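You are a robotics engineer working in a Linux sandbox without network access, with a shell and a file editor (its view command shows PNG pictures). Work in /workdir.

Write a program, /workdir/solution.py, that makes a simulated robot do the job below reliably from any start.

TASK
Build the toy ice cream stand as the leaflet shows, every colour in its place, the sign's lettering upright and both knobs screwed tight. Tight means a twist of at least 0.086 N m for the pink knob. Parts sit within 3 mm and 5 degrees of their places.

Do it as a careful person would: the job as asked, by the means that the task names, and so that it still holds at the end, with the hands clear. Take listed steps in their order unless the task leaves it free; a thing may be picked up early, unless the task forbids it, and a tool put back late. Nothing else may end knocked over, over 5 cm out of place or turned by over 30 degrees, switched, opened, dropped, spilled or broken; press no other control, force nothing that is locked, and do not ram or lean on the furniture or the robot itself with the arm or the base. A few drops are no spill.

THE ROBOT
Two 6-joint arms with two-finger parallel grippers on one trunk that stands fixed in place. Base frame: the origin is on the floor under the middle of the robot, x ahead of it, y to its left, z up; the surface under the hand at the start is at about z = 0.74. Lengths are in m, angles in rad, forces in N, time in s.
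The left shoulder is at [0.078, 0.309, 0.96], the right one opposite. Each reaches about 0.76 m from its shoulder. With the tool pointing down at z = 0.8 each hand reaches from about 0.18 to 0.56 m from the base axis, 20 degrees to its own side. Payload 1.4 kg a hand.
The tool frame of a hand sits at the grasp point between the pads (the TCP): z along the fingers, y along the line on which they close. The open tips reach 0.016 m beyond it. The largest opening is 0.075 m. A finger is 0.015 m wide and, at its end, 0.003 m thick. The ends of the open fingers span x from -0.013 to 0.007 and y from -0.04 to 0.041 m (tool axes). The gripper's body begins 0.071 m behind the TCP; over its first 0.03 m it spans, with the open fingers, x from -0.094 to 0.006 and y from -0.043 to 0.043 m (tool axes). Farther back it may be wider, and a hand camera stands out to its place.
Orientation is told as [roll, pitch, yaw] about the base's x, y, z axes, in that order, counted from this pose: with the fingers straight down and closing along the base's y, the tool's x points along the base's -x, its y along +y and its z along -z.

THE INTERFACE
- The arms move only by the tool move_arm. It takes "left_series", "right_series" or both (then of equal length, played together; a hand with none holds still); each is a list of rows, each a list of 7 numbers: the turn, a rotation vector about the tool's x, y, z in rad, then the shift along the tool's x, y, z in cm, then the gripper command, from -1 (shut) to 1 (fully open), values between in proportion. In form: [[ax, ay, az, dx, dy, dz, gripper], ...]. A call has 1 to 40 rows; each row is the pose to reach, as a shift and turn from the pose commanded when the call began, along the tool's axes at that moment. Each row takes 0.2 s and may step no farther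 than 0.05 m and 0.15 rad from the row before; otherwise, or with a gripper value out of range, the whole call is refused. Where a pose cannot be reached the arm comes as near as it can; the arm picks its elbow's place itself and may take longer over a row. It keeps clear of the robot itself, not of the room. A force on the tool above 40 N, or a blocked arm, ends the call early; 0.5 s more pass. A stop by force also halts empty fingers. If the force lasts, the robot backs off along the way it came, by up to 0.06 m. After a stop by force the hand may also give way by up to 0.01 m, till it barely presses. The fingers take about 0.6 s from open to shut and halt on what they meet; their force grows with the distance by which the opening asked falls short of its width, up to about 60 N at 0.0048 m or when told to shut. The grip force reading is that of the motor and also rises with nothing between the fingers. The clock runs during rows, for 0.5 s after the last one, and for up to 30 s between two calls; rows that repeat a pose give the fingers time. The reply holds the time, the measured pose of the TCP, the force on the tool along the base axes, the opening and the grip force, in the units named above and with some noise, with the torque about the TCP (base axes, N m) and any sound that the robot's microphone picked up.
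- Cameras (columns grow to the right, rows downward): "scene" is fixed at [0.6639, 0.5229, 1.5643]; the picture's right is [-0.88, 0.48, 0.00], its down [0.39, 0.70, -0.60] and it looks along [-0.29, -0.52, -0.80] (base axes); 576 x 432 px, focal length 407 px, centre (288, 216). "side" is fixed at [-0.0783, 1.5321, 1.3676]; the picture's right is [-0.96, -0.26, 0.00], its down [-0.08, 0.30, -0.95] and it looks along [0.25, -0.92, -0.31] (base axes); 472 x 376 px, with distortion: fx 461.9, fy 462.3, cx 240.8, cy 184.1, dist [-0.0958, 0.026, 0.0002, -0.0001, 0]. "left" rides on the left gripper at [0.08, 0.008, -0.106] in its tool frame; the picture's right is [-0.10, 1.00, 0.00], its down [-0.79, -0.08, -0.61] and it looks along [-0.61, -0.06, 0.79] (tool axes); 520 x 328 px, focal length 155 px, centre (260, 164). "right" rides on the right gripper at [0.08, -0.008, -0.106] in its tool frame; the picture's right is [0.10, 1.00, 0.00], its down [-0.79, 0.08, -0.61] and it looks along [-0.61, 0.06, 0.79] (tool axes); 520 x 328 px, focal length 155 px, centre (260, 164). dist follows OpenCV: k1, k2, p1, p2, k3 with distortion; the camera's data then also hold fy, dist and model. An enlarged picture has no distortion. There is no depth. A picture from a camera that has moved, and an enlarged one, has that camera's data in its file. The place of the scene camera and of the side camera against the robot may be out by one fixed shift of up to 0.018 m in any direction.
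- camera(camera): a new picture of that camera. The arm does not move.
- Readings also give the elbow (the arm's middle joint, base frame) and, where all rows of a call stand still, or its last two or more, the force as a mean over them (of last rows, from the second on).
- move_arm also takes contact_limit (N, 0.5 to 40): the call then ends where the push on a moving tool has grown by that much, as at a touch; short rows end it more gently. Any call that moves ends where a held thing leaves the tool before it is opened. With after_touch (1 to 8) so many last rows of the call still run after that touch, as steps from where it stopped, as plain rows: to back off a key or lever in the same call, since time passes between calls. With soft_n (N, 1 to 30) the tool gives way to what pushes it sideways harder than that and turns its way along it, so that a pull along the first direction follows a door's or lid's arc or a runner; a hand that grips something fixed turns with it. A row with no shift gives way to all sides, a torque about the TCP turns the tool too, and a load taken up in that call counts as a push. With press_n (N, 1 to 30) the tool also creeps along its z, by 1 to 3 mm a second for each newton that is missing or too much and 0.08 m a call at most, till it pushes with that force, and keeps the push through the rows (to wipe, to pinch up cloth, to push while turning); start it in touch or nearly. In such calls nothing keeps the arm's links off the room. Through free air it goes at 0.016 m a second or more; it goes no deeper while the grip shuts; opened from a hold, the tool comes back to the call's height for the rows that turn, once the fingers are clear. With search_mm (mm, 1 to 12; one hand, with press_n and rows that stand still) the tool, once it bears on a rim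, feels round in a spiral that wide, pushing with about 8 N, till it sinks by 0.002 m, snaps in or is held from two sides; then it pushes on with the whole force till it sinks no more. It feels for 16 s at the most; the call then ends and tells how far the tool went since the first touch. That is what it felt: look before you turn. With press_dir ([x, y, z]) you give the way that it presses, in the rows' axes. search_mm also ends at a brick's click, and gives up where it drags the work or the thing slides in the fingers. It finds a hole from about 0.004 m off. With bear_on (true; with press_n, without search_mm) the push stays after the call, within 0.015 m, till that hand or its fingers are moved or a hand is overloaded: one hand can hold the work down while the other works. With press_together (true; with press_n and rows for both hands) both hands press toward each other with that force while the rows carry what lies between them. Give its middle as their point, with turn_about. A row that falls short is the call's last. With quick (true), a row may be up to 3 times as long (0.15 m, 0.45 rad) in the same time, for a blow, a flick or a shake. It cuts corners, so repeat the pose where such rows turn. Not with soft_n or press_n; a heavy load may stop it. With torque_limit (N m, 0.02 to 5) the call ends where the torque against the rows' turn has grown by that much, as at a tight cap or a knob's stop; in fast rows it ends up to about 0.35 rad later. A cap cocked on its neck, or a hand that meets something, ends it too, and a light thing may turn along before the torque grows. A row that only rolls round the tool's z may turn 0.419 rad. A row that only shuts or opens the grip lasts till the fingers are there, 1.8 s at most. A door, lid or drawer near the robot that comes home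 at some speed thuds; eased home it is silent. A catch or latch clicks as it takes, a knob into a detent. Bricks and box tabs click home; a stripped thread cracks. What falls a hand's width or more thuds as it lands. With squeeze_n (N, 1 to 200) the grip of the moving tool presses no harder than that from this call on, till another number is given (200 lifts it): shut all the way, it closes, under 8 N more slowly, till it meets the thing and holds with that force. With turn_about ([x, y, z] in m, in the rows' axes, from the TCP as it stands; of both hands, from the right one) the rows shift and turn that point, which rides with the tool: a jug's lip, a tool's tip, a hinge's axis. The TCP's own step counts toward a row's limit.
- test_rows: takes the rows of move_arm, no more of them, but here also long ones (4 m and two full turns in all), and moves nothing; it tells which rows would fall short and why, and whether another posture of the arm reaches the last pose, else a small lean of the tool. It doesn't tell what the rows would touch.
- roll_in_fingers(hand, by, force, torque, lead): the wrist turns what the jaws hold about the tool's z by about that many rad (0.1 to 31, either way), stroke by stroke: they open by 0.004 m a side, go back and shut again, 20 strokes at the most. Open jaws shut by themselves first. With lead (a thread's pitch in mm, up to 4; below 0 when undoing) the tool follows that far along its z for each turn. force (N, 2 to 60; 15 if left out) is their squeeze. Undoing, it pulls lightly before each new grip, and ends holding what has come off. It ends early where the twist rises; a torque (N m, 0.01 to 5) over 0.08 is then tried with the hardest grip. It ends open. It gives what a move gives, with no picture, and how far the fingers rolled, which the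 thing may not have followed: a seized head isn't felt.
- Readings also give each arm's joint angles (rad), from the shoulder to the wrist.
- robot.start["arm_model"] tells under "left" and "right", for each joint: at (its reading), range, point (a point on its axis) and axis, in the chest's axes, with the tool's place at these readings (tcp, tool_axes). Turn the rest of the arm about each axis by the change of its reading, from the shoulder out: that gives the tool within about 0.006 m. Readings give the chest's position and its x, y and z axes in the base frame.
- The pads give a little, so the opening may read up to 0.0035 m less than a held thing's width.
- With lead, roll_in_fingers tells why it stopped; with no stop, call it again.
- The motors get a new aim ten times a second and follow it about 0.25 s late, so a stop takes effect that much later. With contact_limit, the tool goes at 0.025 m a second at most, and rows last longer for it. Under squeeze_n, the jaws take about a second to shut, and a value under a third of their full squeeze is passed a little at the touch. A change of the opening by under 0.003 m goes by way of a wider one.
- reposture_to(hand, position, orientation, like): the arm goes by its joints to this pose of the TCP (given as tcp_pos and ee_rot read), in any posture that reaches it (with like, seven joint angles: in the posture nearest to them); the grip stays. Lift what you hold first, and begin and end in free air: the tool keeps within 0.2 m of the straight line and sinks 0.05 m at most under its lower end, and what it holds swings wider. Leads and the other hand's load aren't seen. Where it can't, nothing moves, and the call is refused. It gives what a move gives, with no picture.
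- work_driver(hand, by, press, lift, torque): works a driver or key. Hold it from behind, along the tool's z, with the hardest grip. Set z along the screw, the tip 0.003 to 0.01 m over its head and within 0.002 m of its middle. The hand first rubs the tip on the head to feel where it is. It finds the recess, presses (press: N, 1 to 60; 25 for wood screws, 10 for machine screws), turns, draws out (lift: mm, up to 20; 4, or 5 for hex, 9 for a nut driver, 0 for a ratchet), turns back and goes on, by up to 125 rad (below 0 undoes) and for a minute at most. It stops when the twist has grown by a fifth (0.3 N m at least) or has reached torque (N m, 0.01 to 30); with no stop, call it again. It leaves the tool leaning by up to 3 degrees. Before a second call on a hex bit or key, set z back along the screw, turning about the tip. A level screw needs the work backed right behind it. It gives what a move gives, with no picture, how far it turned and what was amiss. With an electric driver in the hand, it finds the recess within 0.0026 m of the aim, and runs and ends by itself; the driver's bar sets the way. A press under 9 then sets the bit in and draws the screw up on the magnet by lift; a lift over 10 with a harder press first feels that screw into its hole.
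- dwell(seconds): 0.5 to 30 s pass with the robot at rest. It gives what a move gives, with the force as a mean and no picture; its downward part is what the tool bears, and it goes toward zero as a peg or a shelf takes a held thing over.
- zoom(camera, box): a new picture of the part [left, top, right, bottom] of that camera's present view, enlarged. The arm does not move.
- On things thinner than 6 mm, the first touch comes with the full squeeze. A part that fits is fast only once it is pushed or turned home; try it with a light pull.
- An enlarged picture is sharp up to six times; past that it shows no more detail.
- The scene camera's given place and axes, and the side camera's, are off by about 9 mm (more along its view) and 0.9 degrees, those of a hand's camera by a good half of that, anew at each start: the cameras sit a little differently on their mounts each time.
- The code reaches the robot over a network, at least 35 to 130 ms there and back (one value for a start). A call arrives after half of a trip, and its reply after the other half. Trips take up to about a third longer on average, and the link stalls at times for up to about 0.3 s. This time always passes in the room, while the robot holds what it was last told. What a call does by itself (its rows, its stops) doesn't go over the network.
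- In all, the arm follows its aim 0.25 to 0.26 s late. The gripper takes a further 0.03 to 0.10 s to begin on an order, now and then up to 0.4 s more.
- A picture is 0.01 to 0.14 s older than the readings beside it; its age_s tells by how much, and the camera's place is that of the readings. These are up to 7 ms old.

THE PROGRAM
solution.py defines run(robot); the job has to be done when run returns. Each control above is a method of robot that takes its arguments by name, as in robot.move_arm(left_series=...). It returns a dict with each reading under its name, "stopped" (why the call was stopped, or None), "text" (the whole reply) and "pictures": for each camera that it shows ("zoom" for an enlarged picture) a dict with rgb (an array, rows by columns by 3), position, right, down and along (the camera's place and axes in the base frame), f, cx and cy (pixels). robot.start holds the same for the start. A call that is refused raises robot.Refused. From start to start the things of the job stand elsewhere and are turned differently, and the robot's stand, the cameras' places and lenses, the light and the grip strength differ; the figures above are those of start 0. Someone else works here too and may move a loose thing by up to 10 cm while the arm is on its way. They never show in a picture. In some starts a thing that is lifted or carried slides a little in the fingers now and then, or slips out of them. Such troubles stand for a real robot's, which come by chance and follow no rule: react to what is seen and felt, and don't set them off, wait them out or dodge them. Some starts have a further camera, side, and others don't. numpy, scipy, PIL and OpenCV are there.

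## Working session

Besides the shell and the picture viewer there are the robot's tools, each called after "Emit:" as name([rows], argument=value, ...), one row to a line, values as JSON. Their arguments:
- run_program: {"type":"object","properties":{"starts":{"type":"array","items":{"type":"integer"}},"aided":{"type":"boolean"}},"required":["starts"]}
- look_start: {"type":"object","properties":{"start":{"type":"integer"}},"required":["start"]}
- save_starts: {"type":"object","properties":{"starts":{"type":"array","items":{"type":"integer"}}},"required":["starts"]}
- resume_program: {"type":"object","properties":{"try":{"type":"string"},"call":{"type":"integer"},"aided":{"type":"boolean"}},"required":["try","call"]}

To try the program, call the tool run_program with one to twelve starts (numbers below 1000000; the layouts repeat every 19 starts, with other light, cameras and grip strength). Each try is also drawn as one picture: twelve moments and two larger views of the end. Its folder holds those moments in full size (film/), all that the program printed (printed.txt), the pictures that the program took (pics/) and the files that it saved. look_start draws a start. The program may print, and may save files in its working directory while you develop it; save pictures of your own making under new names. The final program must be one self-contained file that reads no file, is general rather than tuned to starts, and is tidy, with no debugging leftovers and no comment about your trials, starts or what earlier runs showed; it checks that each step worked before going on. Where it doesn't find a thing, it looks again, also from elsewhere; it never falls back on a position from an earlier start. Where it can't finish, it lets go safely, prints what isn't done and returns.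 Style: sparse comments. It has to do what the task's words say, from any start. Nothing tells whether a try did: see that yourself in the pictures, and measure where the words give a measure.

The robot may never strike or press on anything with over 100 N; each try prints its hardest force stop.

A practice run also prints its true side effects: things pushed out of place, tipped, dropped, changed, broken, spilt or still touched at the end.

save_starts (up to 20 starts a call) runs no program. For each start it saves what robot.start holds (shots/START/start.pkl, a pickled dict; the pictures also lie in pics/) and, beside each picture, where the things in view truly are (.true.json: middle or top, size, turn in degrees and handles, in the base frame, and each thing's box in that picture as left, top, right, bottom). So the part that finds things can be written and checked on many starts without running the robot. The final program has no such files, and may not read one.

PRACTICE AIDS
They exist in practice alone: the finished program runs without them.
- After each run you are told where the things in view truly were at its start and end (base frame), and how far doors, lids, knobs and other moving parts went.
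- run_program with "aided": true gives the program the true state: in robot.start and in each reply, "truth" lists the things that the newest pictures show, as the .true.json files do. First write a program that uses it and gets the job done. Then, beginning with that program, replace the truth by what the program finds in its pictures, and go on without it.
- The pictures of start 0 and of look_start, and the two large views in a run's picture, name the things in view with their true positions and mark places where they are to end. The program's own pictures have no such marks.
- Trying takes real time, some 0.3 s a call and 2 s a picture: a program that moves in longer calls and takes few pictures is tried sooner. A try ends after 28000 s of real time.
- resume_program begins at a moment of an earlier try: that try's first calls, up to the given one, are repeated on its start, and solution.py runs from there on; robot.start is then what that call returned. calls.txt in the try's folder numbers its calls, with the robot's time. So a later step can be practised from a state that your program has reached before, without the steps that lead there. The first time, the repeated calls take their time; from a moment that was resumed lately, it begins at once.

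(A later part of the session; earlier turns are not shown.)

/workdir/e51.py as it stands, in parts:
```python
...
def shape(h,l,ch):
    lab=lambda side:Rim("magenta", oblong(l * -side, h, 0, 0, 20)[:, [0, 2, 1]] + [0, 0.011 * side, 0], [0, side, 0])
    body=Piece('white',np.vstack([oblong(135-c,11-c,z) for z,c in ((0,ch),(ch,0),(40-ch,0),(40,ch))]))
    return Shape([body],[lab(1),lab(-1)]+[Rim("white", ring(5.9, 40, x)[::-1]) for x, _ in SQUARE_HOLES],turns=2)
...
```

```bash
cd /workdir; sed -n 520,640p src/h_work.py; cat src/f_plan.py
```

```text
            if stops and gap > 0.002:
                stops = 0
            arm.arrive(*arc(first, gap + 0.001), turn=0.145)
            arm.open_to(0, squeeze_n=SQUEEZE)
            if abs(arm.width - 0.029) > 0.004:
                raise Trouble("the fingers missed the knob")
            way = arc(last, gap - 0.003 * (gap > THREAD - 0.001), 0.135 if gap > 0.0012 else 0.07)
            stopped = arm.move(*way, turn=0.145, rest=1, torque_limit=TWIST)
            turned = first - yaw_now()
            say("  turned %.2f" % turned, stopped, "gap %.1f" % (1000 * gap), "w %.4f" % arm.width, (arm.pose * grasp.inv()).minus(Pose(home + gap * UP, rz(yaw_now()))) * 1000, arm.torque)  #dbg
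            gap, stops = max(gap - PITCH * turned / (2 * np.pi), 0), stops + 1 if stopped else 0
            arm.open_to(0.047)
            if stops > 1 and turned < 0.13:
                break
        else:
            raise Trouble("the knob does not get tight")
        arm.arrive(*arc(middle, 0.001), at(middle, 0.03), turn=0.145)
        if measure() > 0.002:
            raise Trouble("the knob is stuck above the sign")
        seat.done = True

    # ------------------------------------------------------------ the whole job

    def set_down(self, arm):
        """Stands the held thing on a free place of the table."""
        for spot in self.spots(arm.held, np.array([0.33, arm.chain.base[1] / 3, TABLE])):
            if self.rate_turns(arm, spot)[1].max() > 1:
                self.place(arm, spot)
                return self.release(arm, spot)
        raise Trouble(f"no place to set the {arm.held.kind} down")

    def over_table(self, thing):
        """Whether only the table, or the posts' holder, lies below a thing."""
        skin, room = thing.pose(thing.shape.skin), np.full(12, 0.01)
        drops = np.linspace(0, skin[:, 2].min() - TABLE, len(room))
        solids = [solid for solid in self.solids(thing) if solid[2].kind != "holder"]
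        least_room(skin - drops[:, None, None] * UP, 0.0, solids, repeat(room))
        return room.min() > 0

    def let_go(self, arm):
        """Lowers the held thing till it rests on something, and leaves it there."""
        thing, arm.held = arm.held, None
        self.things.remove(thing)
        with suppress(Trouble):
            bottom = thing.pose(thing.shape.vertices)[:, 2].min()
            arm.follow([arm.command.raised(TABLE - bottom)], 0.003, contact_limit=8)
        arm.open_to(arm.width + 0.013)
        arm.nudge(0.06 * UP)

    def check_hold(self, arm):
        """What has slipped so far that only its top is still caught is not carried on, if that can be helped."""
        thing = arm.held
        arm.open_to(0)
        if arm.width < 0.003:
            self.things.remove(thing)
            arm.held = None
        elif arm.width < arm.hold - 0.005 and self.over_table(thing):
            self.let_go(arm)
        elif arm.width < arm.hold - 0.005:
            top = thing.pose(thing.shape.vertices)[:, 2].max()
            thing.put(thing.pose.raised(arm.pose(PAD)[2] + 0.003 - top), None, arm.hand)

    def clear_hands(self):
        for arm in sorted(self.arms, key=lambda arm: -norm(arm.pose.p - arm.parking.p)):
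            if arm.held:
                self.check_hold(arm)
            if arm.held:
                self.set_down(arm)
            elif arm.opening == 0:
                arm.open_to(arm.width + 0.013)
            self.park(arm)

    def withdraw(self):
        with suppress(Trouble, self.refusal):
            self.clear_hands()
        for arm in self.arms:
            if arm.held:
                with suppress(Trouble, self.refusal):
                    self.let_go(arm)
                    self.park(arm)

    def undone(self):
        return [seat for seat in self.seats if not seat.done]

    def tidy_up(self):
        self.clear_hands()
        self.review()

    def next_step(self):
        seat = self.undone()[0]
        if seat.thing:
            self.tighten(seat)
        else:
            self.fill(seat)

    def build(self):
        """Prepares, then fills seat after seat. After a trouble, and at the end, all is checked anew."""
        troubles = []
        while self.chores or self.undone():
            try:
                if self.chores:
                    self.chores[0]()
                    self.chores.pop(0)
                else:
                    self.next_step()
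                    self.chores = [] if self.undone() else [self.tidy_up]
                if not self.chores: robot_debug.mark(self)  #dbg
            except (Trouble, self.refusal) as trouble:
                print("Trouble:", trouble)
                say("TROUBLE", trouble)  #dbg
                troubles.append(str(trouble))
                if len(troubles) > 24 or troubles.count(troubles[-1]) > 7:
                    break
                self.chores = self.chores or [self.tidy_up]
        self.withdraw()
        undone = ", ".join(seat.kind for seat in self.undone())
        print(f"Not done: {undone}." if undone else "The stand is built and both knobs are tight.")


# ---------------------------------------------------------------- planning

PAD = np.array([-0.005, 0.0, 0.008])
TRUNK_ZONE = (block("dark", 205, 440, 783, 863, -34), Pose(np.zeros(3)), None)
SHOULDER = lathe("dark", (55, -100), (55, 120))


def probes(piece, gap, need):
    """Points over a piece, and the room that they need."""
    return thinned(np.vstack([piece.vertices, piece.surface(1500)[0]]), gap, 300), need


FINGER_PROBES = {side: list(map(probes, FINGERS[side], (0.005, 0.007, 0.009), (0, 0.002, 0.004))) for side in (-1, 1)}
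HAND_PROBES = list(map(probes, HAND + LENS, (0.012, 0.015, 0.015, 0.007, 0.01), (0.006, 0.01, 0.01, 0.004, 0.006)))


def least_room(points, need, solids, rooms):
    """Lowers each solid's room to its distance from each row of points."""
    centre = points.mean(1)
    radius = norm(points - centre[:, None], axis=2).max()
    low, high = centre.min(0) - radius - 0.1, centre.max(0) + radius + 0.1
    for (piece, pose, _), least in zip(solids, rooms):
        middle = pose(piece.centre)
        if (middle + piece.radius > low).all() and (middle - piece.radius < high).all():
            back = pose.inv()
            near = (piece.distance(back(centre)) - radius - need < least) & (least > -0.01)
            if near.any():
                least[near] = np.minimum(least[near], piece.distance(back(points[near])).min(1) - need)


class Space:
    """Where one arm can go among the solids, with its fingers this wide and maybe a load.

    In a tight place the hand's body and the forearm may pass closer to things than they otherwise do.
    """

    def __init__(self, arm, solids, width, load=None, floor=TABLE, closer=0.0):
        self.arm, self.solids, self.floor, self.girth = arm, solids, floor, 0.052 - closer
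        fingers = [(points + [0, side * width / 2, 0], need)
                   for side in (-1, 1) for points, need in FINGER_PROBES[side]]
        hand = [(points, need - closer) for points, need in HAND_PROBES]
        shoulder = (SHOULDER, Pose(arm.chain.base), None)
        self.probes = [(*probe, [shoulder, TRUNK_ZONE]) for probe in fingers + hand]
        if load:
            self.probes.append((load.local(load.shape.skin), 0.002, [shoulder]))

    def readings(self, poses):
        """About what the arm would read at these poses."""
        reads = poses * self.arm.fingers.inv()
        error = self.arm.bend.error(reads, 0.0)
        return Pose(reads.p - error[:, :3], mat(-error[:, 3:]) @ reads.R)

    def reach(self, poses):
        """The margin to the joints' limits."""
        reads = self.readings(poses)
        return self.arm.chain.solve(reads.p, reads.R)[1]

    def roll(self, poses):
        return self.arm.chain.solve(poses.p, poses.R)[0][..., 5]

    def room(self, poses, most=0.03, each=False):
        """The least distance to anything, or to each thing, up to the most that matters."""
        reads, least, count = self.readings(poses), np.full(len(poses.p), most), len(self.solids) + 3
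        rooms = np.tile(least, (count, 1)) if each else [least] * count
        for points, need, body in self.probes:
            placed = poses(points)
            np.minimum(rooms[0], placed[..., 2].min(1) - need - self.floor, out=rooms[0])
            least_room(reads(points), need, body, rooms[1:3])
            least_room(placed, need, self.solids, rooms[3:])
        elbow, end, wrist = self.arm.chain.solve(poses.p, poses.R)[2]
        forearm = np.stack([wrist] + [end + (elbow - end) * k / 6 for k in range(6)], 1)
        least_room(forearm, self.girth, self.solids, rooms[3:])
        return rooms if each else least

    def merit(self, poses, shifts, need=0.002, margin=0.03):
        """How good each pose is, with its shifted copies; minus infinity where one is out of reach or blocked."""
        reach = np.min([self.reach(poses.shifted(d)) for d in shifts], 0)
        room = np.where(reach > margin, 1.0, -1.0)
        for d in shifts:
            open_ = room > need
            if open_.any():
                room[open_] = np.minimum(room[open_], self.room(poses.shifted(d)[open_], 0.012))
        merit = np.interp(reach, [0, 0.12, 0.35], [-1.5, 0.35, 1]) + room / 0.008 - 0.04 * abs(self.roll(poses))
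        return np.where(room > need, merit, -np.inf)

    def route(self, start, goal, margin):
        """A free way between two poses, by the lazy search of a roadmap; None if there is none."""
        rng, chain, n = np.random.default_rng(), self.arm.chain, 500
        ends = stack([start, goal])
        tight, least_reach = self.room(ends, each=True)[:, None] - 0.002, min(0.02, self.reach(ends).min() - 0.01)

        def clear(poses):
            """What is close to one of the ends may stay so near that end."""
            away = norm(poses.p[:, None] - ends.p, axis=2)
            return (self.room(poses, each=True) > np.minimum(margin, (tight + 0.25 * away).min(2))).all(0)

        def free(a, b):
            way = stack(between([a, b], 0.012, 0.06))
            return (self.reach(way) > least_reach).all() and clear(way).all()

        if free(start, goal):
            return [goal]
        pick = rng.integers(2, size=n)
        p = start.p + rng.uniform(-0.1, 1.1, (n, 1)) * (goal.p - start.p) + rng.normal(size=(n, 3)) * [0.07, 0.07, 0.02]
        p[:, 2] += rng.uniform(0, 0.2, n)
        own = tool_axes(heading(p - chain.base) + rng.normal(size=n) * 0.4, rng.uniform(0.1, 1.0, n))
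        R = np.where(rng.random((n, 1, 1)) < 0.5, own, ends.R[pick])
        close = [end.shifted(d * k) for end in (start, goal) for k in (0.03, 0.06, 0.1, 0.15)
                 for d in (UP, -end.R[:, 2], unit(UP + unit(chain.base - end.p)))]
        nodes = Pose(np.vstack([stack(close).p, p]), np.vstack([stack(close).R, R]))
        nodes = nodes[self.reach(nodes) > least_reach + 0.01]
        nodes = nodes[clear(nodes)]
        nodes = Pose(np.vstack([ends.p, nodes.p]), np.vstack([ends.R, nodes.R]))
        angle = np.arccos(np.clip((np.einsum("aij,bij->ab", nodes.R, nodes.R) - 1) / 2, -1, 1))
        angle = np.maximum(angle, abs(np.subtract.outer(*[self.roll(nodes)] * 2)))
        length = np.hypot(norm(nodes.p[:, None] - nodes.p, axis=2), 0.15 * angle)
        cost, checked = length + length ** 2 * 0.5 + 0.02, set()
        for _ in range(600):
            before = dijkstra(cost, indices=0, return_predecessors=True)[1]
            if before[1] < 0:
                return None
            path = [1]
            while path[0]:
                path.insert(0, before[path[0]])
            for a, b in zip(path, path[1:]):
                if (a, b) not in checked:
                    if not free(nodes[a], nodes[b]):
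                        cost[a, b] = cost[b, a] = 0
                        break
                    checked.add((a, b))
            else:
                return [nodes[k] for k in path[1:]]
        return None


def way_out(kind, tools):
    """The direction in which the fingers come to a kind of thing and leave it."""
    y = tools.R[..., 1]
    return -tools.R[..., 2] if kind == "post" else unit(UP - y * y[..., 2:])


class Grasps:
    """The ways to hold a kind of thing: poses of the tool in its frame, by yaw and sort."""

    def __init__(self, kind, fallen=False):
        self.kind, self.shape, self.slack, self.closer = kind, SHAPES[kind], 0.014 if kind == "sign" else 0.02, 0.0
        tilts = np.radians(np.r_[-120:-59:15, -15:40:10, 40:76:5, 80:151:10] if fallen else np.r_[-15:76:5])
        sorts = [(tilt, *grip) for grip in self.shape.grips for tilt in tilts]
        tilt, x, height, self.width, cost = np.array(sorts).T
        self.cost = 1000 * cost + 1.5 * abs(tilt - 0.35) + 3 * np.maximum(abs(tilt) - 0.7, 0)
        count = 2 if kind == "sign" else self.shape.turns or 48
        self.yaws = np.arange(count) * 2 * np.pi / count
        self.turns, R = Pose(np.zeros((count, 3)), rz(self.yaws)), tool_axes(0.0, tilt)
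        self.poses = self.turns[:, None] * Pose(np.c_[x, 0 * x, height] - R @ (PAD + 0.0035 * fallen * UP), R)

    def rate(self, arm, solids, pose, slack, depth=0.0):
        """The merit of each grasp on the thing at a pose, where it has to rise by depth to come free."""
        merit, tools = np.full((len(self.yaws), len(self.width)), -np.inf), pose * self.poses
        for width in set(self.width):
            chosen = np.broadcast_to(self.width == width, merit.shape)
            out = way_out(self.kind, tools[chosen])
            shifts = [0 * UP, 0.025 * out, 0.05 * out] + [(depth + 0.02) * UP] * (depth > 0.02 or self.kind == "post")
            space = Space(arm, solids, min(width + slack, 0.075), closer=self.closer)
            merit[chosen] = space.merit(tools[chosen], shifts)
        return merit
```

```bash
cd /workdir; cat src/d_arm.py; cat src/x_dev.py; cat exp.py | head -30; cat final.sh build.sh
```

```text
# ---------------------------------------------------------------- arms

class Chain:
    """Nominal kinematics of one arm."""
    OFFSET, UPPER, FORE, LINK, HAND = 0.02, 0.264, (-0.06, 0.245), 0.074, np.array([0.044, 0.0, 0.1662])
    JOINTS = [0, 1, 3, 4, 5, 6]

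    def __init__(self, model, chest):
        self.range = np.array(model["range"])[self.JOINTS]
        self.range[3, 1] -= 0.035
        self.base = np.array([*model["point"][0][:2], 0.0]) + chest
        self.sign = np.sign(model["axis"][0][2])

    def solve(self, p, R):
        """Joint angles, the margin to the limits, and the places of elbow, forearm end and wrist."""
        wrist = p - R @ self.HAND
        w = wrist - self.base
        azimuth = heading(w)
        out = np.stack([np.cos(azimuth), np.sin(azimuth), 0 * azimuth], -1)
        x, z = R[..., 0], R[..., 2]
        pitch = np.arctan2((z * out).sum(-1), z[..., 2]) % (2 * np.pi)
        q5 = np.arccos(np.clip(self.sign * (z * np.cross(UP, out)).sum(-1), -1, 1))
        sin, cos = np.sin(pitch)[..., None], np.cos(pitch)[..., None]
        e = out * cos - UP * sin
        q6 = self.sign * np.arctan2((np.cross(e, x) * z).sum(-1), (e * x).sum(-1))
        end = wrist - self.LINK * (out * sin + UP * cos)
        r, h = ((end - self.base) * out).sum(-1) - self.OFFSET, end[..., 2] - self.base[2]
        fore = np.hypot(*self.FORE)
        bend = np.arccos(np.clip((r * r + h * h - self.UPPER ** 2 - fore ** 2) / (2 * self.UPPER * fore), -1, 1))
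        q2 = np.arctan2(r, h) - np.arctan2(fore * np.sin(bend), self.UPPER + fore * np.cos(bend))
        q3 = bend - np.arctan2(*self.FORE)
        q = np.stack([self.sign * azimuth, q2, q3, pitch - q2 - q3, q5, q6], -1)
        margin = np.minimum(q - self.range[:, 0], self.range[:, 1] - q).min(-1)
        margin = np.minimum(margin, np.minimum(q3 - 0.5, 1.2 - abs(q5 - np.pi / 2)))
        elbow = self.base + out * (self.OFFSET + self.UPPER * np.sin(q2))[..., None] \
            + UP * self.UPPER * np.cos(q2)[..., None]
        return q, margin, (elbow, end, wrist)

    def links(self, pose):
        """Each joint's point, its link's axes and its own axis."""
        q, _, (elbow, end, wrist) = self.solve(pose.p, pose.R)
        turn, pitches = rz(self.sign * q[..., 0]), np.cumsum(q[..., 1:4], -1).T
        R = [np.eye(3), turn] + [turn @ mat(np.multiply.outer(a, [0, 1, 0])) for a in pitches]
        R.append(R[4] @ mat(np.multiply.outer(q[..., 4], [self.sign, 0, 0])))
        points = [self.base, self.base + turn[..., 0] * self.OFFSET, elbow, end, wrist, wrist]
        axes = [UP * self.sign] + [turn[..., 1]] * 3 + [R[4][..., 0] * self.sign, pose.R[..., 2] * self.sign]
        return q, list(zip(points, R, axes))


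class Bend:
    """Bayesian linear model of how far the hand truly lies from its readings."""
    WAVES, NOISE = 40, np.array([0.0004] * 3 + [0.0013] * 3)

    def __init__(self, chain):
        self.chain = chain
        rng = np.random.default_rng(0)
        self.wave, self.phase = rng.normal(size=(self.WAVES, 6)), rng.uniform(0, 2 * np.pi, self.WAVES)
        n = 6 * 7 + 10 + 6 * self.WAVES
        self.mean, self.cov = np.zeros(n), np.eye(n)

    def effect(self, pose, play, weights):
        """The shift and turn of the hand for each column of weights: every link and joint is a little off."""
        q, links = self.chain.links(pose)
        parts = iter(np.split(weights, np.cumsum([3, 3, 1, 1, 3] + [3, 3, 1] * 5 + [3, 3])))
        shift = turn = 0
        for i, (point, R, axis) in enumerate(links):
            spin, slip, angle = R @ next(parts) * 0.007, R @ next(parts) * 0.0015, next(parts) * 0.023
            if i == 0:
                angle, slip = angle + next(parts) * play * 0.002, slip + next(parts) * 0.015
            spin = spin + axis[..., None] * angle
            shift, turn = shift + slip + np.cross(spin, (pose.p - point)[..., None], axis=-2), turn + spin
        shift, turn = shift + pose.R @ next(parts) * 0.006, turn + pose.R @ next(parts) * 0.008
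        waves = np.cos(q @ self.wave.T + self.phase) * np.sqrt(2 / self.WAVES)
        rest = np.tensordot(waves, next(parts).reshape(6, self.WAVES, -1), (-1, 1))
        return np.concatenate([shift, turn], -2) + rest * np.repeat([0.0006, 0.004], 3)[:, None]

    def features(self, pose, play):
        return self.effect(pose, play, np.eye(len(self.mean)))

    def error(self, pose, play):
        return self.effect(pose, play, self.mean[:, None])[..., 0]

    def spread(self, pose, play):
        A = self.features(pose, play)
        return A @ self.cov @ A.T + np.diag(self.NOISE ** 2)

    def learn(self, pose, play, pull, information):
        """Takes in a sighting, given as its information and its pull away from the prediction."""
        A = self.features(pose, play)
        gain = self.cov @ A.T @ np.linalg.inv(np.eye(6) + information @ self.spread(pose, play))
        self.mean = self.mean + gain @ pull
        self.cov = self.cov - gain @ information @ A @ self.cov


# the finger's cross-sections along the tool: z, least and most x, thickness
FINGER = [(16, -9, 4, 3), (-14, -38, 6, 8), (-50, -75, 6, 23), (-70, -94, 6, 28)]


def finger(side, low, high):
    return Piece("dark", np.array([[x, side * y, z] for z, back, front, thick in (low, high)
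                                   for x in (back, front) for y in (0, thick)]) / 1000, rough=0.0003)


FINGERS = {side: [finger(side, *pair) for pair in zip(FINGER, FINGER[1:])] for side in (-1, 1)}
HAND = [block("dark", 50, 45, -105, -71, -44, rough=0.002), block("dark", 34, 34, -200, -105, -44, rough=0.001),
        block("dark", 30, 30, -196, -136, -90, rough=0.001)]
LENS = [Piece("dark", np.array([[x, y, z] for x, z in ((89, -98), (104, -117), (85, -132), (70, -113))
                                for y in (-19, 19)]) / 1000, rough=0.001),
        block("dark", 40, 8, -150, -118, 30, rough=0.001)]
LIMBS = [block("dark", 40, 40, -35, 1000 * length + 35, rough=0.002) for length in (0.074, 0.252, 0.264)]
SHAPES["tip-1"], SHAPES["tip1"] = Shape(FINGERS[-1][:1]), Shape(FINGERS[1][:1])


def zoom_box(frame, picture, points, most):
    """The part of a camera's picture that holds these points."""
    q = frame.pose.inv()(points)
    u = picture["f"] * q[:, :2] / np.maximum(q[:, 2:], 0.01) + [picture["cx"], picture["cy"]]
    size = np.array(picture["rgb"].shape[1::-1], float)
    low, high = np.clip(u.min(0), 0, size), np.clip(u.max(0), 0, size)
    span = size * np.clip(((high - low) / size).max(), 1 / most, 1)
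    low = np.clip((low + high - span) / 2, 0, size - span)
    return [int(round(v)) for v in (*low, *(low + span))]


def cube(centre, radius):
    return centre + radius * np.array([[x, y, z] for x in (-1, 1) for y in (-1, 1) for z in (-1, 1)])


class Camera:
    def __init__(self, robot, name, frame=None):
        self.robot, self.name, self.first = robot, name, robot.start["pictures"][name]
        self.frame = frame or Frame(camera_pose(self.first), spread(0.012, 0.012, 0.02, 0.014, 0.014, 0.014))

    def take(self, points, most=6.0):
        box = zoom_box(self.frame, self.first, points, most)
        return self.robot.zoom(camera=self.name, box=box)["pictures"]["zoom"]


class Arm:
    """One arm, moved by where its fingers truly are."""

    def __init__(self, robot, side):
        self.robot, self.side = robot, side
        start = robot.start
        self.chain = Chain(start["arm_model"][side], np.array(start["chest position"]))
        self.bend = Bend(self.chain)
        self.play, self.azimuth, self.fingers, self.residue = 0.0, None, Pose(np.zeros(3)), np.zeros(6)
        self.hand, self.held, self.hold = Frame(None), None, 0.0
        self.opening = start[side + "_width"]
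        self.note(start)
        self.command = self.parking = self.read
        self.mount = self.read.inv() * camera_pose(start["pictures"][side])
        self.camera = Camera(robot, side, Frame(self.mount, None, self.hand))

    def note(self, reply):
        side = self.side
        self.width = reply[side + "_width"]
        self.force, self.torque = np.array(reply[side + "_force"]), np.array(reply[side + "_torque"])  #dbg
        self.set_reading(Pose(reply[side + "_tcp_pos"],
                              Rotation.from_euler("xyz", reply[side + "_ee_rot"]).as_matrix() @ DOWNWARD))

    def set_reading(self, read):
        azimuth = self.chain.solve(read.p, read.R)[0][0]
        if self.azimuth is not None:
            self.play = np.clip(self.play + (azimuth - self.azimuth) / 0.002, -1, 1)
        self.read, self.azimuth, pose = read, azimuth, self.true(read)
        axes = np.kron(np.eye(2), pose.R)
        self.hand.put(pose, axes.T @ self.bend.spread(read, self.play) @ axes)

    def error(self, read):
        return self.bend.error(read, self.play) + self.residue

    def true(self, read):
        return read.twisted(self.error(read)) * self.fingers

    @property
    def pose(self):
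        return self.hand.local

    def reading_for(self, pose):
        goal = read = pose * self.fingers.inv()
        for _ in range(3):
            read = goal.twisted(-self.error(read))
        return read

    def learn(self, lasting=True):
        """Takes in what a fit has found out about the hand, for good or for this place only."""
        axes = np.kron(np.eye(2), self.pose.R)
        after, before = np.linalg.inv(axes @ self.hand.cov @ axes.T), self.bend.spread(self.read, self.play)
        error = (self.pose * self.fingers.inv()).minus(self.read)
        if lasting:
            pull = after @ (error - self.error(self.read)) + (after - np.linalg.inv(before)) @ self.residue
            self.bend.learn(self.read, self.play, pull, after - np.linalg.inv(before))
        self.residue = error - self.bend.error(self.read, self.play)

    def solids(self, own_view=False, pose=None):
        pose = pose or self.pose
        found = [(piece, pose * Pose([0, side * self.width / 2, 0]), self)
                 for side in (-1, 1) for piece in FINGERS[side]]
        found += [(piece, pose, self) for piece in HAND + ([] if own_view else LENS)]
        elbow, end, wrist = self.chain.solve(pose.p, pose.R)[2]
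        joints = [wrist, end, elbow, self.chain.base]
        return found + [(limb, Pose(a, swing(UP, unit(b - a))), self) for limb, a, b in zip(LIMBS, joints, joints[1:])]

    def send(self, reads, **options):
        """Plays poses, given as readings, as the rows of one call."""
        grip = float(np.clip(2 * self.opening / 0.075 - 1, -1, 1))
        steps = [self.command.inv() * r for r in reads]
        rows = [[*map(float, vec(s.R)), *map(float, 100 * s.p), grip] for s in steps]
        reply = self.robot.move_arm(**{self.side + "_series": rows}, **options)
        self.note(reply)
        short = "out of reach" in reply["text"]
        self.command = self.read if short or reply["stopped"] else reads[-1]
        if reply["stopped"] and "torque_limit" in options and "torque" in reply["stopped"]:
            return True
        if reply["stopped"]:
            raise Trouble(reply["stopped"])
        if short:
            raise OutOfReach(f"the {self.side} arm fell short")
        return False

    def follow(self, reads, step=0.035, turn=0.12, rest=0, **options):
        """Returns whether the twist asked for has ended the move."""
        rows = between([self.command, *reads], step, turn)[1:] + [reads[-1]] * rest
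        return any(self.send(rows[k:k + 40], **options) for k in range(0, len(rows), 40))

    def move(self, *poses, **options):
        return self.follow([self.reading_for(p) for p in poses], **options)

    def advance(self, *poses, step=0.008):
        """Moves by what is missing to these poses, so that the lag of the soft joints cancels."""
        lag = self.command.minus(self.read)
        self.follow([self.reading_for(p).twisted(lag) for p in poses], step)

    def nudge(self, shift, step=0.012):
        """Shifts the tool, as far as the arm reaches."""
        with suppress(OutOfReach):
            self.follow([self.command.shifted(shift)], step)

    def arrive(self, *poses, **options):
        """Moves through free air, and finds the commanded pose again if a stop has left it uncertain."""
        self.move(*poses, rest=1, **options)
        if norm(self.read.minus(self.command) * [1, 1, 0.5, 0.15, 0.15, 0.15]) > 0.007:
            say("resync", self.read.minus(self.command) * 1000)  #dbg
            self.command = self.read
            self.move(poses[-1], rest=1)

    def open_to(self, width, **options):
        self.opening = min(width, 0.075)
        self.send([self.command] * 3, **options)


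import pickle, time, sys, traceback, os
D = np.radians
KIND={'toy ice cream counter':'counter','toy cone':'cone','toy cream swirl':'swirl','toy cherry':'cherry','toy toffee stick':'toffee','green post':'post','ice cream sign':'sign',**{c+' toy scoop':c for c in 'pink yellow blue brown green purple'.split()}}
class Spy:
    """Logs every call."""
    def __init__(s, robot):
        global robot_debug
        robot_debug = s
        s.r = robot; s.start = robot.start; s.Refused = robot.Refused; s.log = []; s.truth = {}; s.n = 0; s.t = 0; s.views = []; s.scene = None; s.nd = 0; s.spent = {}
        s.take(robot.start); s.f = open('dbg.txt', 'w'); s.t0 = time.time()
    def take(s, r):
        if r.get('truth'): s.last = r['truth']; s.truth_n = s.n
    def __getattr__(s, name):
        if name.startswith('__') or name == 'last': raise AttributeError(name)
        def f(**k):
            t0 = time.time(); r = getattr(s.r, name)(**k); s.n += 1; s.spent[name] = s.spent.get(name, 0) + time.time() - t0
            s.t = r.get('time_s', s.t); s.take(r)
            s.log.append((name, k, {a: b for a, b in r.items() if a != 'pictures'}))
            extra = [l for l in r['text'].split('\n') if not l.startswith(('left_', 'right_', 'chest', 'time_s', 'taken')) and 'joints allow' not in l and 'of its own' not in l and 'as much as was asked' not in l]
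            if extra: say('   >>', name, ' | '.join(extra)[:400])
            return r
        return f
    def keep(s, name, pic, scene):
        s.scene = scene; P = camera_pose(pic); cam = [c for c in scene.fixed + [a.camera for a in scene.arms] if c.name == name][0]
        s.views.append(dict(cam=name, n=s.n, rgb=cv2.imencode('.jpg', pic['rgb'], [1, 97])[1], p=P.p, R=P.R, f=pic['f'], c=np.array([pic['cx'], pic['cy']]) - .5, truth=getattr(s, 'last', None),
            est=(cam.frame.pose.p, cam.frame.pose.R), arms={a.side: (a.pose.p, a.pose.R, a.width) for a in scene.arms}, things=[(t.kind, t.pose.p, t.pose.R) for t in scene.things]))
    def draw(s, views, things, scene):
        ims = []
        for v in views:
            im = np.uint8(v.rgb).copy()
            for t in things:
                for p in Outline(v, t, scene.solids(), gap=8).pixels: cv2.circle(im, tuple(np.int32(p * 16)), 13, (0, 255, 0), -1, 16, 4)
            ims.append(cv2.resize(im, (int(im.shape[1] * 328 / im.shape[0]), 328), interpolation=cv2.INTER_AREA))
        cv2.imwrite('L%04d.jpg' % s.n, np.hstack(ims)[:, :, ::-1])
    def mark(s, b):
        s.nd += 1; stash(b, 'm%02d' % s.nd); s.save()
    def save(s):
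        pickle.dump((s.log, s.views), open('log.pkl', 'wb'))
def say(*a):
    s = robot_debug
    np.set_printoptions(precision=3 if a and a[0] in ('travel',) else 1 if any(isinstance(x, np.ndarray) and abs(x).max() > 1.2 for x in a) else 4, suppress=True, linewidth=300, legacy='1.25')
    print(f'[{s.n} {s.t:.0f}]', *a, file=s.f, flush=True)
def true_things():
    out = []
    for t in getattr(robot_debug, 'last', []):
        if t['name'] in KIND:
            th = Thing(KIND[t['name']], Pose([*t['centre'][:2], t['centre'][2] - SHAPES[KIND[t['name']]].centre[2]], rz(D(t['yaw'])))); th.tilt = t['tilt']; out.append(th)
    return out
def gauge():
    C = [t for t in true_things() if t.kind == 'counter']
    if C: robot_debug.C = C[0]
    return robot_debug.scene.counter.pose * robot_debug.C.pose.inv()
def check(thing):
    if not true_things(): return
    G = gauge(); T = [t for t in true_things() if t.kind == thing.kind]
    if T:
        t = min(T, key=lambda t: norm(G(t.centre) - thing.centre))
        say('    truth-est', thing.kind, (G(t.centre) - thing.centre) * 1000, 'tilt', t.tilt, 'est %.1f' % np.degrees(thing.pose.lean), 'dyaw %.1f' % np.degrees(wrap((G * t.pose).yaw - thing.pose.yaw, np.pi / 2)) if thing.shape.turns else '', 'age', robot_debug.n - robot_debug.truth_n)
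def stash(b, name):
    robot = robot_debug; cams = b.fixed + [a.camera for a in b.arms]
    class P(pickle.Pickler):
        def persistent_id(s, o):
            if o is robot: return 'robot'
            if isinstance(o, type) and o.__name__ in globals() and globals()[o.__name__] is o and o.__module__ == Pose.__module__: return 'cls ' + o.__name__
            if o is robot.Refused: return 'refused'
            if isinstance(o, Shape): return 'shape ' + [k for k, v in SHAPES.items() if v is o][0]
    P(open(name + '.pkl', 'wb'), 2).dump(b); say('STASH', name, 'call', robot.n)
def unstash(path):
    class U(pickle.Unpickler):
        def persistent_load(s, i): return robot_debug if i == 'robot' else robot_debug.Refused if i == 'refused' else globals()[i[4:]] if i[0] == 'c' else SHAPES[i[6:]]
    b = U(open(path, 'rb')).load(); robot_debug.scene = b; return b
def guarded(go):
    def run(robot):
        robot = Spy(robot)
        try: go(robot)
        except Exception: say(traceback.format_exc()); print(traceback.format_exc()[-300:])
        finally: robot.save(); say('real %.0f s' % (time.time() - robot.t0), 'cpu %.0f' % time.process_time(), 'rss', __import__('resource').getrusage(0).ru_maxrss >> 10, {k: round(v) for k, v in robot.spent.items()})
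    return run
@guarded
def run(robot):
    Builder(robot).build()
cd /workdir
{ cat src/[a-w]_*.py | grep -v '#dbg$'; printf '\n\ndef run(robot):\n    Builder(robot).build()\n'; } > final.py
python3 lint.py final.py
cd /workdir; cat "$@" > solution.py; python3 -c "import ast;ast.parse(open('solution.py').read())"; date
```

```bash
cd /workdir; ls runs/ | tail -30; ls runs/035_start2018/pics | grep png | tail -90 | tr '\n' ' '; echo; sed -n 670,720p runs/035_start2018/calls.txt | cut -c1-200; cat runs/035_start2018/printed.txt
```

```text
031_start2017
031_start2022
031_start2028
031_start2032
031_start2049
032_start2020
032_start2023
032_start2025
032_start2027
032_start2029
032_start2068
033_start2026
033_start2031
033_start2033
033_start2034
033_start2035
033_start2038
033_start2040
033_start2046
034_start2026
035_start2018
035_start2036
035_start2039
035_start2041
035_start2042
035_start2043
035_start2045
035_start2047
035_start2054
035_start2087
624_zoom.png 627_zoom.png 628_zoom.png 629_zoom.png 630_zoom.png 632_zoom.png 633_zoom.png 634_zoom.png 656_zoom.png 657_zoom.png 658_zoom.png 681_zoom.png 682_zoom.png 683_zoom.png 706_zoom.png 707_zoom.png 708_zoom.png 714_zoom.png 715_zoom.png 716_zoom.png 718_zoom.png 719_zoom.png 720_zoom.png 722_zoom.png 727_zoom.png 728_zoom.png 729_zoom.png 730_zoom.png 732_zoom.png 733_zoom.png 734_zoom.png 735_zoom.png 737_zoom.png 738_zoom.png 739_zoom.png 740_zoom.png 743_zoom.png 744_zoom.png 745_zoom.png 747_zoom.png 748_zoom.png 749_zoom.png 751_zoom.png 752_zoom.png 753_zoom.png 757_zoom.png 758_zoom.png 759_zoom.png 761_zoom.png 762_zoom.png 763_zoom.png 765_zoom.png 766_zoom.png 767_zoom.png 771_zoom.png 772_zoom.png 773_zoom.png 775_zoom.png 776_zoom.png 777_zoom.png 779_zoom.png 780_zoom.png 781_zoom.png 785_zoom.png 786_zoom.png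 787_zoom.png 789_zoom.png 790_zoom.png 791_zoom.png 793_zoom.png 794_zoom.png 795_zoom.png 799_zoom.png 800_zoom.png 801_zoom.png 803_zoom.png 804_zoom.png 805_zoom.png 807_zoom.png 808_zoom.png 809_zoom.png 814_zoom.png 815_zoom.png 816_zoom.png 818_zoom.png 819_zoom.png 820_zoom.png 822_zoom.png 823_zoom.png 824_zoom.png 
670 809.8 s move_arm
671 809.9 s zoom
672 810.0 s zoom
673 810.1 s zoom
674 811.8 s move_arm
675 811.8 s zoom
676 813.1 s move_arm
677 814.5 s move_arm
678 815.7 s move_arm
679 820.1 s move_arm
680 820.2 s zoom
681 820.3 s zoom
682 820.4 s zoom
683 820.5 s zoom
684 822.2 s move_arm
685 822.3 s zoom
686 822.4 s zoom
687 822.5 s zoom
688 822.6 s zoom
689 824.3 s move_arm
690 824.4 s zoom
691 824.5 s zoom
692 824.6 s zoom
693 824.7 s zoom
694 826.5 s move_arm
695 826.6 s zoom
696 826.7 s zoom
697 826.8 s zoom
698 828.9 s move_arm
699 829.0 s zoom
700 829.1 s zoom
701 829.2 s zoom
702 830.9 s move_arm
703 831.0 s zoom
704 831.1 s zoom
705 831.2 s zoom
706 832.9 s move_arm
707 834.3 s move_arm
708 835.6 s move_arm
709 835.7 s zoom
710 835.8 s zoom
711 835.9 s zoom
712 838.4 s move_arm
713 838.5 s zoom
714 838.5 s zoom
715 838.7 s zoom
716 840.4 s move_arm
717 840.5 s zoom
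718 840.6 s zoom
719 840.6 s zoom
720 842.4 s move_arm
Trouble: stopped in row 3 (right hand): the held thing left the tool; the commanded pose is now the measured one
Trouble: the knob does not go in
Trouble: no place to set the knob down
Trouble: no place to set the knob down
Trouble: no place to set the knob down
Trouble: no place to set the knob down
Trouble: no place to set the knob down
Trouble: no place to set the knob down
Trouble: no place to set the knob down
Trouble: no place to set the knob down
Not done: knob.
```

```bash
cd /workdir; cat src/b_parts.py; cat ends.py; cat ed.py
```

```text
# ---------------------------------------------------------------- the parts (sizes in mm)

# hue in degrees, how far it may stray, least and most saturation, least and most brightness
COLOURS = {
    "counter": (42, 11, 0.1, 0.85, 0.45, 1.0),
    "wood": (32, 10, 0.48, 1.0, 0.15, 1.0),
    "peg": (33, 11, 0.35, 1.0, 0.15, 1.0),
    "white": (0, 180, 0.0, 0.33, 0.3, 1.0),
    "cream": (0, 180, 0.0, 0.4, 0.35, 1.0),
    "paper": (0, 180, 0.0, 0.45, 0.2, 1.0),
    "pink": (-13, 12, 0.33, 0.65, 0.3, 1.0),
    "magenta": (-13, 7, 0.62, 0.92, 0.2, 1.0),
    "red": (0, 4, 0.72, 1.0, 0.16, 1.0),
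    "orange": (21, 7, 0.64, 1.0, 0.24, 1.0),
    "brown": (16, 8, 0.52, 1.0, 0.05, 0.38),
    "yellow": (47, 8, 0.58, 1.0, 0.28, 1.0),
    "green": (101, 17, 0.35, 0.75, 0.2, 1.0),
    "mint": (125, 40, 0.17, 0.5, 0.12, 1.0),
    "blue": (203, 10, 0.42, 0.85, 0.18, 1.0),
    "purple": (286, 24, 0.40, 0.95, 0.13, 1.0),
    "dark": (0, 180, 0.0, 1.0, 0.0, 0.2),
}


def ring(radius, z=0.0, x=0.0, y=0.0, n=32):
    a = np.arange(n) * 2 * np.pi / n
    return np.c_[x + radius * np.cos(a), y + radius * np.sin(a), np.full(n, z)] / 1000


def oblong(dx, dy, z=0.0, x=0.0, y=0.0):
    return np.array([[x + i * dx, y + j * dy, z] for i, j in ((-1, -1), (1, -1), (1, 1), (-1, 1))]) / 1000


class Piece:
    """A convex lump of one colour; rough is how far its true outline may stray from it."""

    def __init__(self, colour, vertices, turned=False, rough=0.0001):
        self.colour, self.vertices, self.turned, self.rough = colour, vertices, turned, rough
        self.hull = ConvexHull(vertices)
        self.planes = np.unique(self.hull.equations.round(7), axis=0)
        low, high = vertices.min(0), vertices.max(0)
        self.centre, self.half = (low + high) / 2, (high - low) / 2
        self.radius = norm(vertices - self.centre, axis=1).max()

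    def surface(self, count):
        """Points scattered over it, with their normals."""
        rng, corners = np.random.default_rng(0), self.vertices[self.hull.simplices]
        area = norm(np.cross(corners[:, 1] - corners[:, 0], corners[:, 2] - corners[:, 0]), axis=1)
        k = rng.choice(len(area), count, p=area / area.sum())
        return (corners[k] * rng.dirichlet([1, 1, 1], count)[..., None]).sum(1), self.hull.equations[k, :3]

    def crossing(self, eye, points, margin):
        """Where the rays from the eye (0) to the points (1) enter it; infinity where they miss."""
        a = self.planes[:, :3] @ eye + self.planes[:, 3] - margin
        b = points @ self.planes[:, :3].T + self.planes[:, 3] - margin
        t = a / np.where(a == b, 1e-12, a - b)
        enter, leave = np.where(a >= b, t, 0).max(1), np.where(a < b, t, np.inf).min(1)
        return np.where(enter < leave, enter, np.inf)

    def distance(self, points):
        """From the cylinder or box round it."""
        d = abs(points - self.centre)
        if self.turned:
            d = np.stack([np.hypot(d[..., 0], d[..., 1]), d[..., 2]], -1) - self.half[1:]
        else:
            d = d - self.half
        return norm(np.maximum(d, 0), axis=-1) + np.minimum(d.max(-1), 0)


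def lathe(colour, *profile, rough=0.0001):
    return Piece(colour, np.vstack([ring(r, z) for r, z in profile]), True, rough)


def block(colour, dx, dy, low, high, x=0.0, y=0.0, rough=0.0001):
    return Piece(colour, np.vstack([oblong(dx, dy, z, x, y) for z in (low, high)]), False, rough)


class Rim:
    """The border of a flat face, with the face on its left. A chamfer adds a second, sunken loop."""

    def __init__(self, colour, loop, normal=UP, sunken=None):
        self.colour, self.loop, self.normal, self.sunken = colour, loop, np.array(normal), sunken


def hole(colour, loop, sunken):
    return Rim(colour, loop[::-1], UP, sunken[::-1])


def thinned(points, gap, most):
    chosen, distance = [], np.full(len(points), np.inf)
    while len(chosen) < most and distance.max() > gap:
        chosen.append(points[distance.argmax()])
        distance = np.minimum(distance, norm(points - chosen[-1], axis=1))
    return np.array(chosen)


class Shape:
    """turns: how many ways round its axis look alike (0: any). grips: x, height, width and cost of each."""

    def __init__(self, pieces, rims=(), turns=0, grips=()):
        self.pieces, self.rims, self.turns, self.grips = pieces, rims, turns, np.array(grips) / 1000
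        self.vertices = np.vstack([p.vertices for p in pieces])
        low, high = self.vertices.min(0), self.vertices.max(0)
        self.centre, self.height = (low + high) / 2, high[2]
        self.radius = norm(self.vertices - self.centre, axis=1).max()
        self.skin = thinned(np.vstack([self.vertices] + [p.surface(300)[0] for p in pieces]), 0.012, 120)


def peg(z):
    return lathe("peg", (4.9, z), (4.9, z + 9.3), (3.6, z + 11))


def scoop(colour):
    dome = lathe(colour, (19.5, 5), (21.8, 13), (21.9, 19), (19.4, 25.9), (14.8, 31.6), (10.8, 34))
    return Shape([dome, peg(34), lathe(colour, (19, 0), (23.2, 3.8), (20.5, 5.5), rough=0.001)],
                 grips=[(0, 17, 44, 0), (0, 21, 43, 0.5), (0, 43, 10, 2)])


def label(side):
    loop = oblong(100 * -side, 16, 0, 0, 20)[:, [0, 2, 1]] + [0, 0.011 * side, 0]
    return Rim("magenta", loop, [0, side, 0])


ROUND_HOLES = [(x, -28.5) for x in (-70, 0, 70)]
SQUARE_HOLES = [(x, 44.5) for x in (-118, 118)]
SHAPES = {
    "counter": Shape(
        [block("counter", 140, 68, 0, 36, rough=0.0008)],
        [Rim("counter", oblong(140, 68, 36))]
        + [hole("counter", ring(18, 36, *h), ring(16.5, 34.5, *h)) for h in ROUND_HOLES]
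        + [hole("counter", oblong(11.2, 11.2, 36, *h), oblong(9.7, 9.7, 34.5, *h)) for h in SQUARE_HOLES], turns=1),
    "cone": Shape([lathe("wood", (22, 43), (22, 55), (21, 56)), peg(56),
                   lathe("wood", (15.9, 20), (20.1, 43)), lathe("wood", (15, 0), (15.9, 1.2), (15.9, 20))],
                  grips=[(0, 50, 44, 0), (0, 65, 10, 2)]),
    **{name: scoop(name) for name in ("pink", "yellow", "blue", "brown", "green", "purple")},
    "swirl": Shape([lathe("cream", (13, 0), (15.5, 6.5), (14.8, 13), (8.1, 26.6), (1.6, 35.2), rough=0.0007)],
                   grips=[(0, 11, 29, 0), (0, 14, 29, 0.3), (0, 17, 29, 1)]),
    "cherry": Shape([lathe("red", (9.1, 0), (12.9, 4.6), (14, 11.3), (13.6, 17.8), (9, 25), (5, 27))],
                    grips=[(0, 13, 28, 0), (0, 16, 28, 0.3), (0, 19, 28, 1)]),
    "toffee": Shape([lathe("orange", (10.3, 0), (11.3, 1), (11.3, 37), (10.3, 38))],
                    grips=[(0, 22, 23, 0), (0, 30, 23, 0.5)]),
    "knob": Shape([lathe("magenta", (12, 0), (15.4, 3), (15.4, 17.5), (12, 23.5), (3.5, 26.3), rough=0.0004)],
                  grips=[(0, 13, 30.5, 0), (0, 15.5, 30.5, 0.3), (0, 18, 30.5, 1)]),
    "post": Shape([block("mint", 9, 9, 0, 160), lathe("peg", (5, 160), (5, 210), (3.5, 212))], turns=4,
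                  grips=[(0, 140, 18, 0), (0, 115, 18, 0), (0, 90, 18, 0.2)]),
    "sign": Shape([block("white", 135, 11, 0, 40)],
                  [label(1), label(-1)] + [Rim("white", ring(5.9, 40, x)[::-1]) for x, _ in SQUARE_HOLES],
                  turns=2, grips=[(x, z, 22, (x / 60) ** 2 + (z != 22))
                                  for x in range(-120, 121, 30) for z in (15, 22, 30)]),
    "trunk": Shape([block("dark", 121, 432, 796, 856, 41, rough=0.002)]),
    "holder": Shape([block("wood", 51, 30, 0, 20, rough=0.001)], turns=2),
    "leaflet": Shape([block("paper", 2, 210, 0, 297, 2, rough=0.001), block(None, 50, 200, 20, 200, 55)], turns=1),
}


class Thing(Frame):
    def __init__(self, kind, pose, cov=None, parent=None):
        super().__init__(pose, cov, parent)
        self.kind, self.shape = kind, SHAPES[kind]

    @property
    def centre(self):
        return self.pose(self.shape.centre)

    @property
    def fallen(self):
        return self.pose.lean > 0.3

    def solids(self):
        pose = self.pose
        return [(piece, pose, self) for piece in self.shape.pieces]

    def loosen(self, sideways, height, lean, yaw):
        """Sets its uncertainty, told in the world's axes."""
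        axes = np.kron(np.eye(2), self.pose.R)
        self.cov = axes.T @ spread(sideways, sideways, height, lean, lean, yaw) @ axes

    def unsettle(self, sideways, yaw):
        """Makes its place on the table uncertain. A post has play in its holder, and what has fallen may roll."""
        if self.fallen:
            self.loosen(sideways, 0.003, 0.12, 0.15)
        elif self.kind == "post":
            self.loosen(sideways, 0.002, 0.03, 4 * yaw)
        else:
            self.loosen(sideways, 0.0004, 0.003, yaw)
import sys,glob,cv2,numpy as np
T=[]
for d in sorted(glob.glob('runs/%s_*'%sys.argv[1])):
    im=cv2.imread(d+'/film.png')
    if im is None: print(d,'no film'); continue
    f=sorted(glob.glob(d+'/film/*'))
    t=cv2.resize(im[400:600,985:1255],(540,400),interpolation=cv2.INTER_CUBIC); cv2.putText(t,d[-4:],(5,390),0,.8,(0,255,255),2); T.append(t); print(d,len(f),f[-3:])
while len(T)%3: T.append(np.zeros_like(T[0]))
cv2.imwrite('v/a.png',np.vstack([np.hstack(T[i:i+3]) for i in range(0,len(T),3)]))
def edit(f,*pairs):
    s=open(f).read()
    if isinstance(pairs[0],str): pairs=list(zip(pairs[::2],pairs[1::2]))
    for a,b in pairs:
        assert s.count(a)==1,(f,a,s.count(a))
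        s=s.replace(a,b)
    open(f,'w').write(s)
def swap(f,a,b,new):
    s=open(f).read(); i=s.index(a); j=s.index(b,i+1) if b else len(s); open(f,'w').write(s[:i]+new+s[j:])
```

```bash
cd /workdir; cat > mont.py <<'E'
import sys,cv2,numpy as np
d=sys.argv[1]; cols=int(sys.argv[2]); W=1560//cols; H=int(W*.68)
T=[]
for n in sys.argv[3:]:
    im=cv2.imread(f'runs/{d}/pics/{int(n):03d}_zoom.png'); s=min(W/im.shape[1],H/im.shape[0]); im=cv2.resize(im,None,fx=s,fy=s,interpolation=cv2.INTER_AREA)
    t=np.zeros((H,W,3),np.uint8); t[:im.shape[0],:im.shape[1]]=im[:H,:W]; cv2.putText(t,n,(4,20),0,.7,(0,255,255),2); T.append(t)
while len(T)%cols: T.append(np.zeros_like(T[0]))
cv2.imwrite('v/a.png',np.vstack([np.hstack(T[i:i+cols]) for i in range(0,len(T),cols)]))
E
python3 mont.py 035_start2018 3 743 744 745 747 748 749 751 752 753 761 762 763; tail -75 runs/035_start2018/calls.txt | awk '{printf "%s:%s ", $1,$4}'
```

```text
716:move_arm 717:zoom 718:zoom 719:zoom 720:move_arm 721:move_arm 722:move_arm 723:zoom 724:zoom 725:zoom 726:move_arm 727:zoom 728:zoom 729:zoom 730:move_arm 731:zoom 732:zoom 733:zoom 734:move_arm 735:move_arm 736:move_arm 737:zoom 738:zoom 739:zoom 740:move_arm 741:zoom 742:zoom 743:zoom 744:move_arm 745:zoom 746:zoom 747:zoom 748:move_arm 749:move_arm 750:move_arm 751:zoom 752:zoom 753:zoom 754:move_arm 755:zoom 756:zoom 757:zoom 758:move_arm 759:zoom 760:zoom 761:zoom 762:move_arm 763:move_arm 764:move_arm 765:zoom 766:zoom 767:zoom 768:move_arm 769:zoom 770:zoom 771:zoom 772:move_arm 773:zoom 774:zoom 775:zoom 776:move_arm 777:move_arm 778:move_arm 779:move_arm 780:move_arm 781:move_arm 782:move_arm 783:move_arm 784:move_arm 785:move_arm 786:move_arm 787:move_arm 788:move_arm 789:move_arm 790:move_arm 
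```

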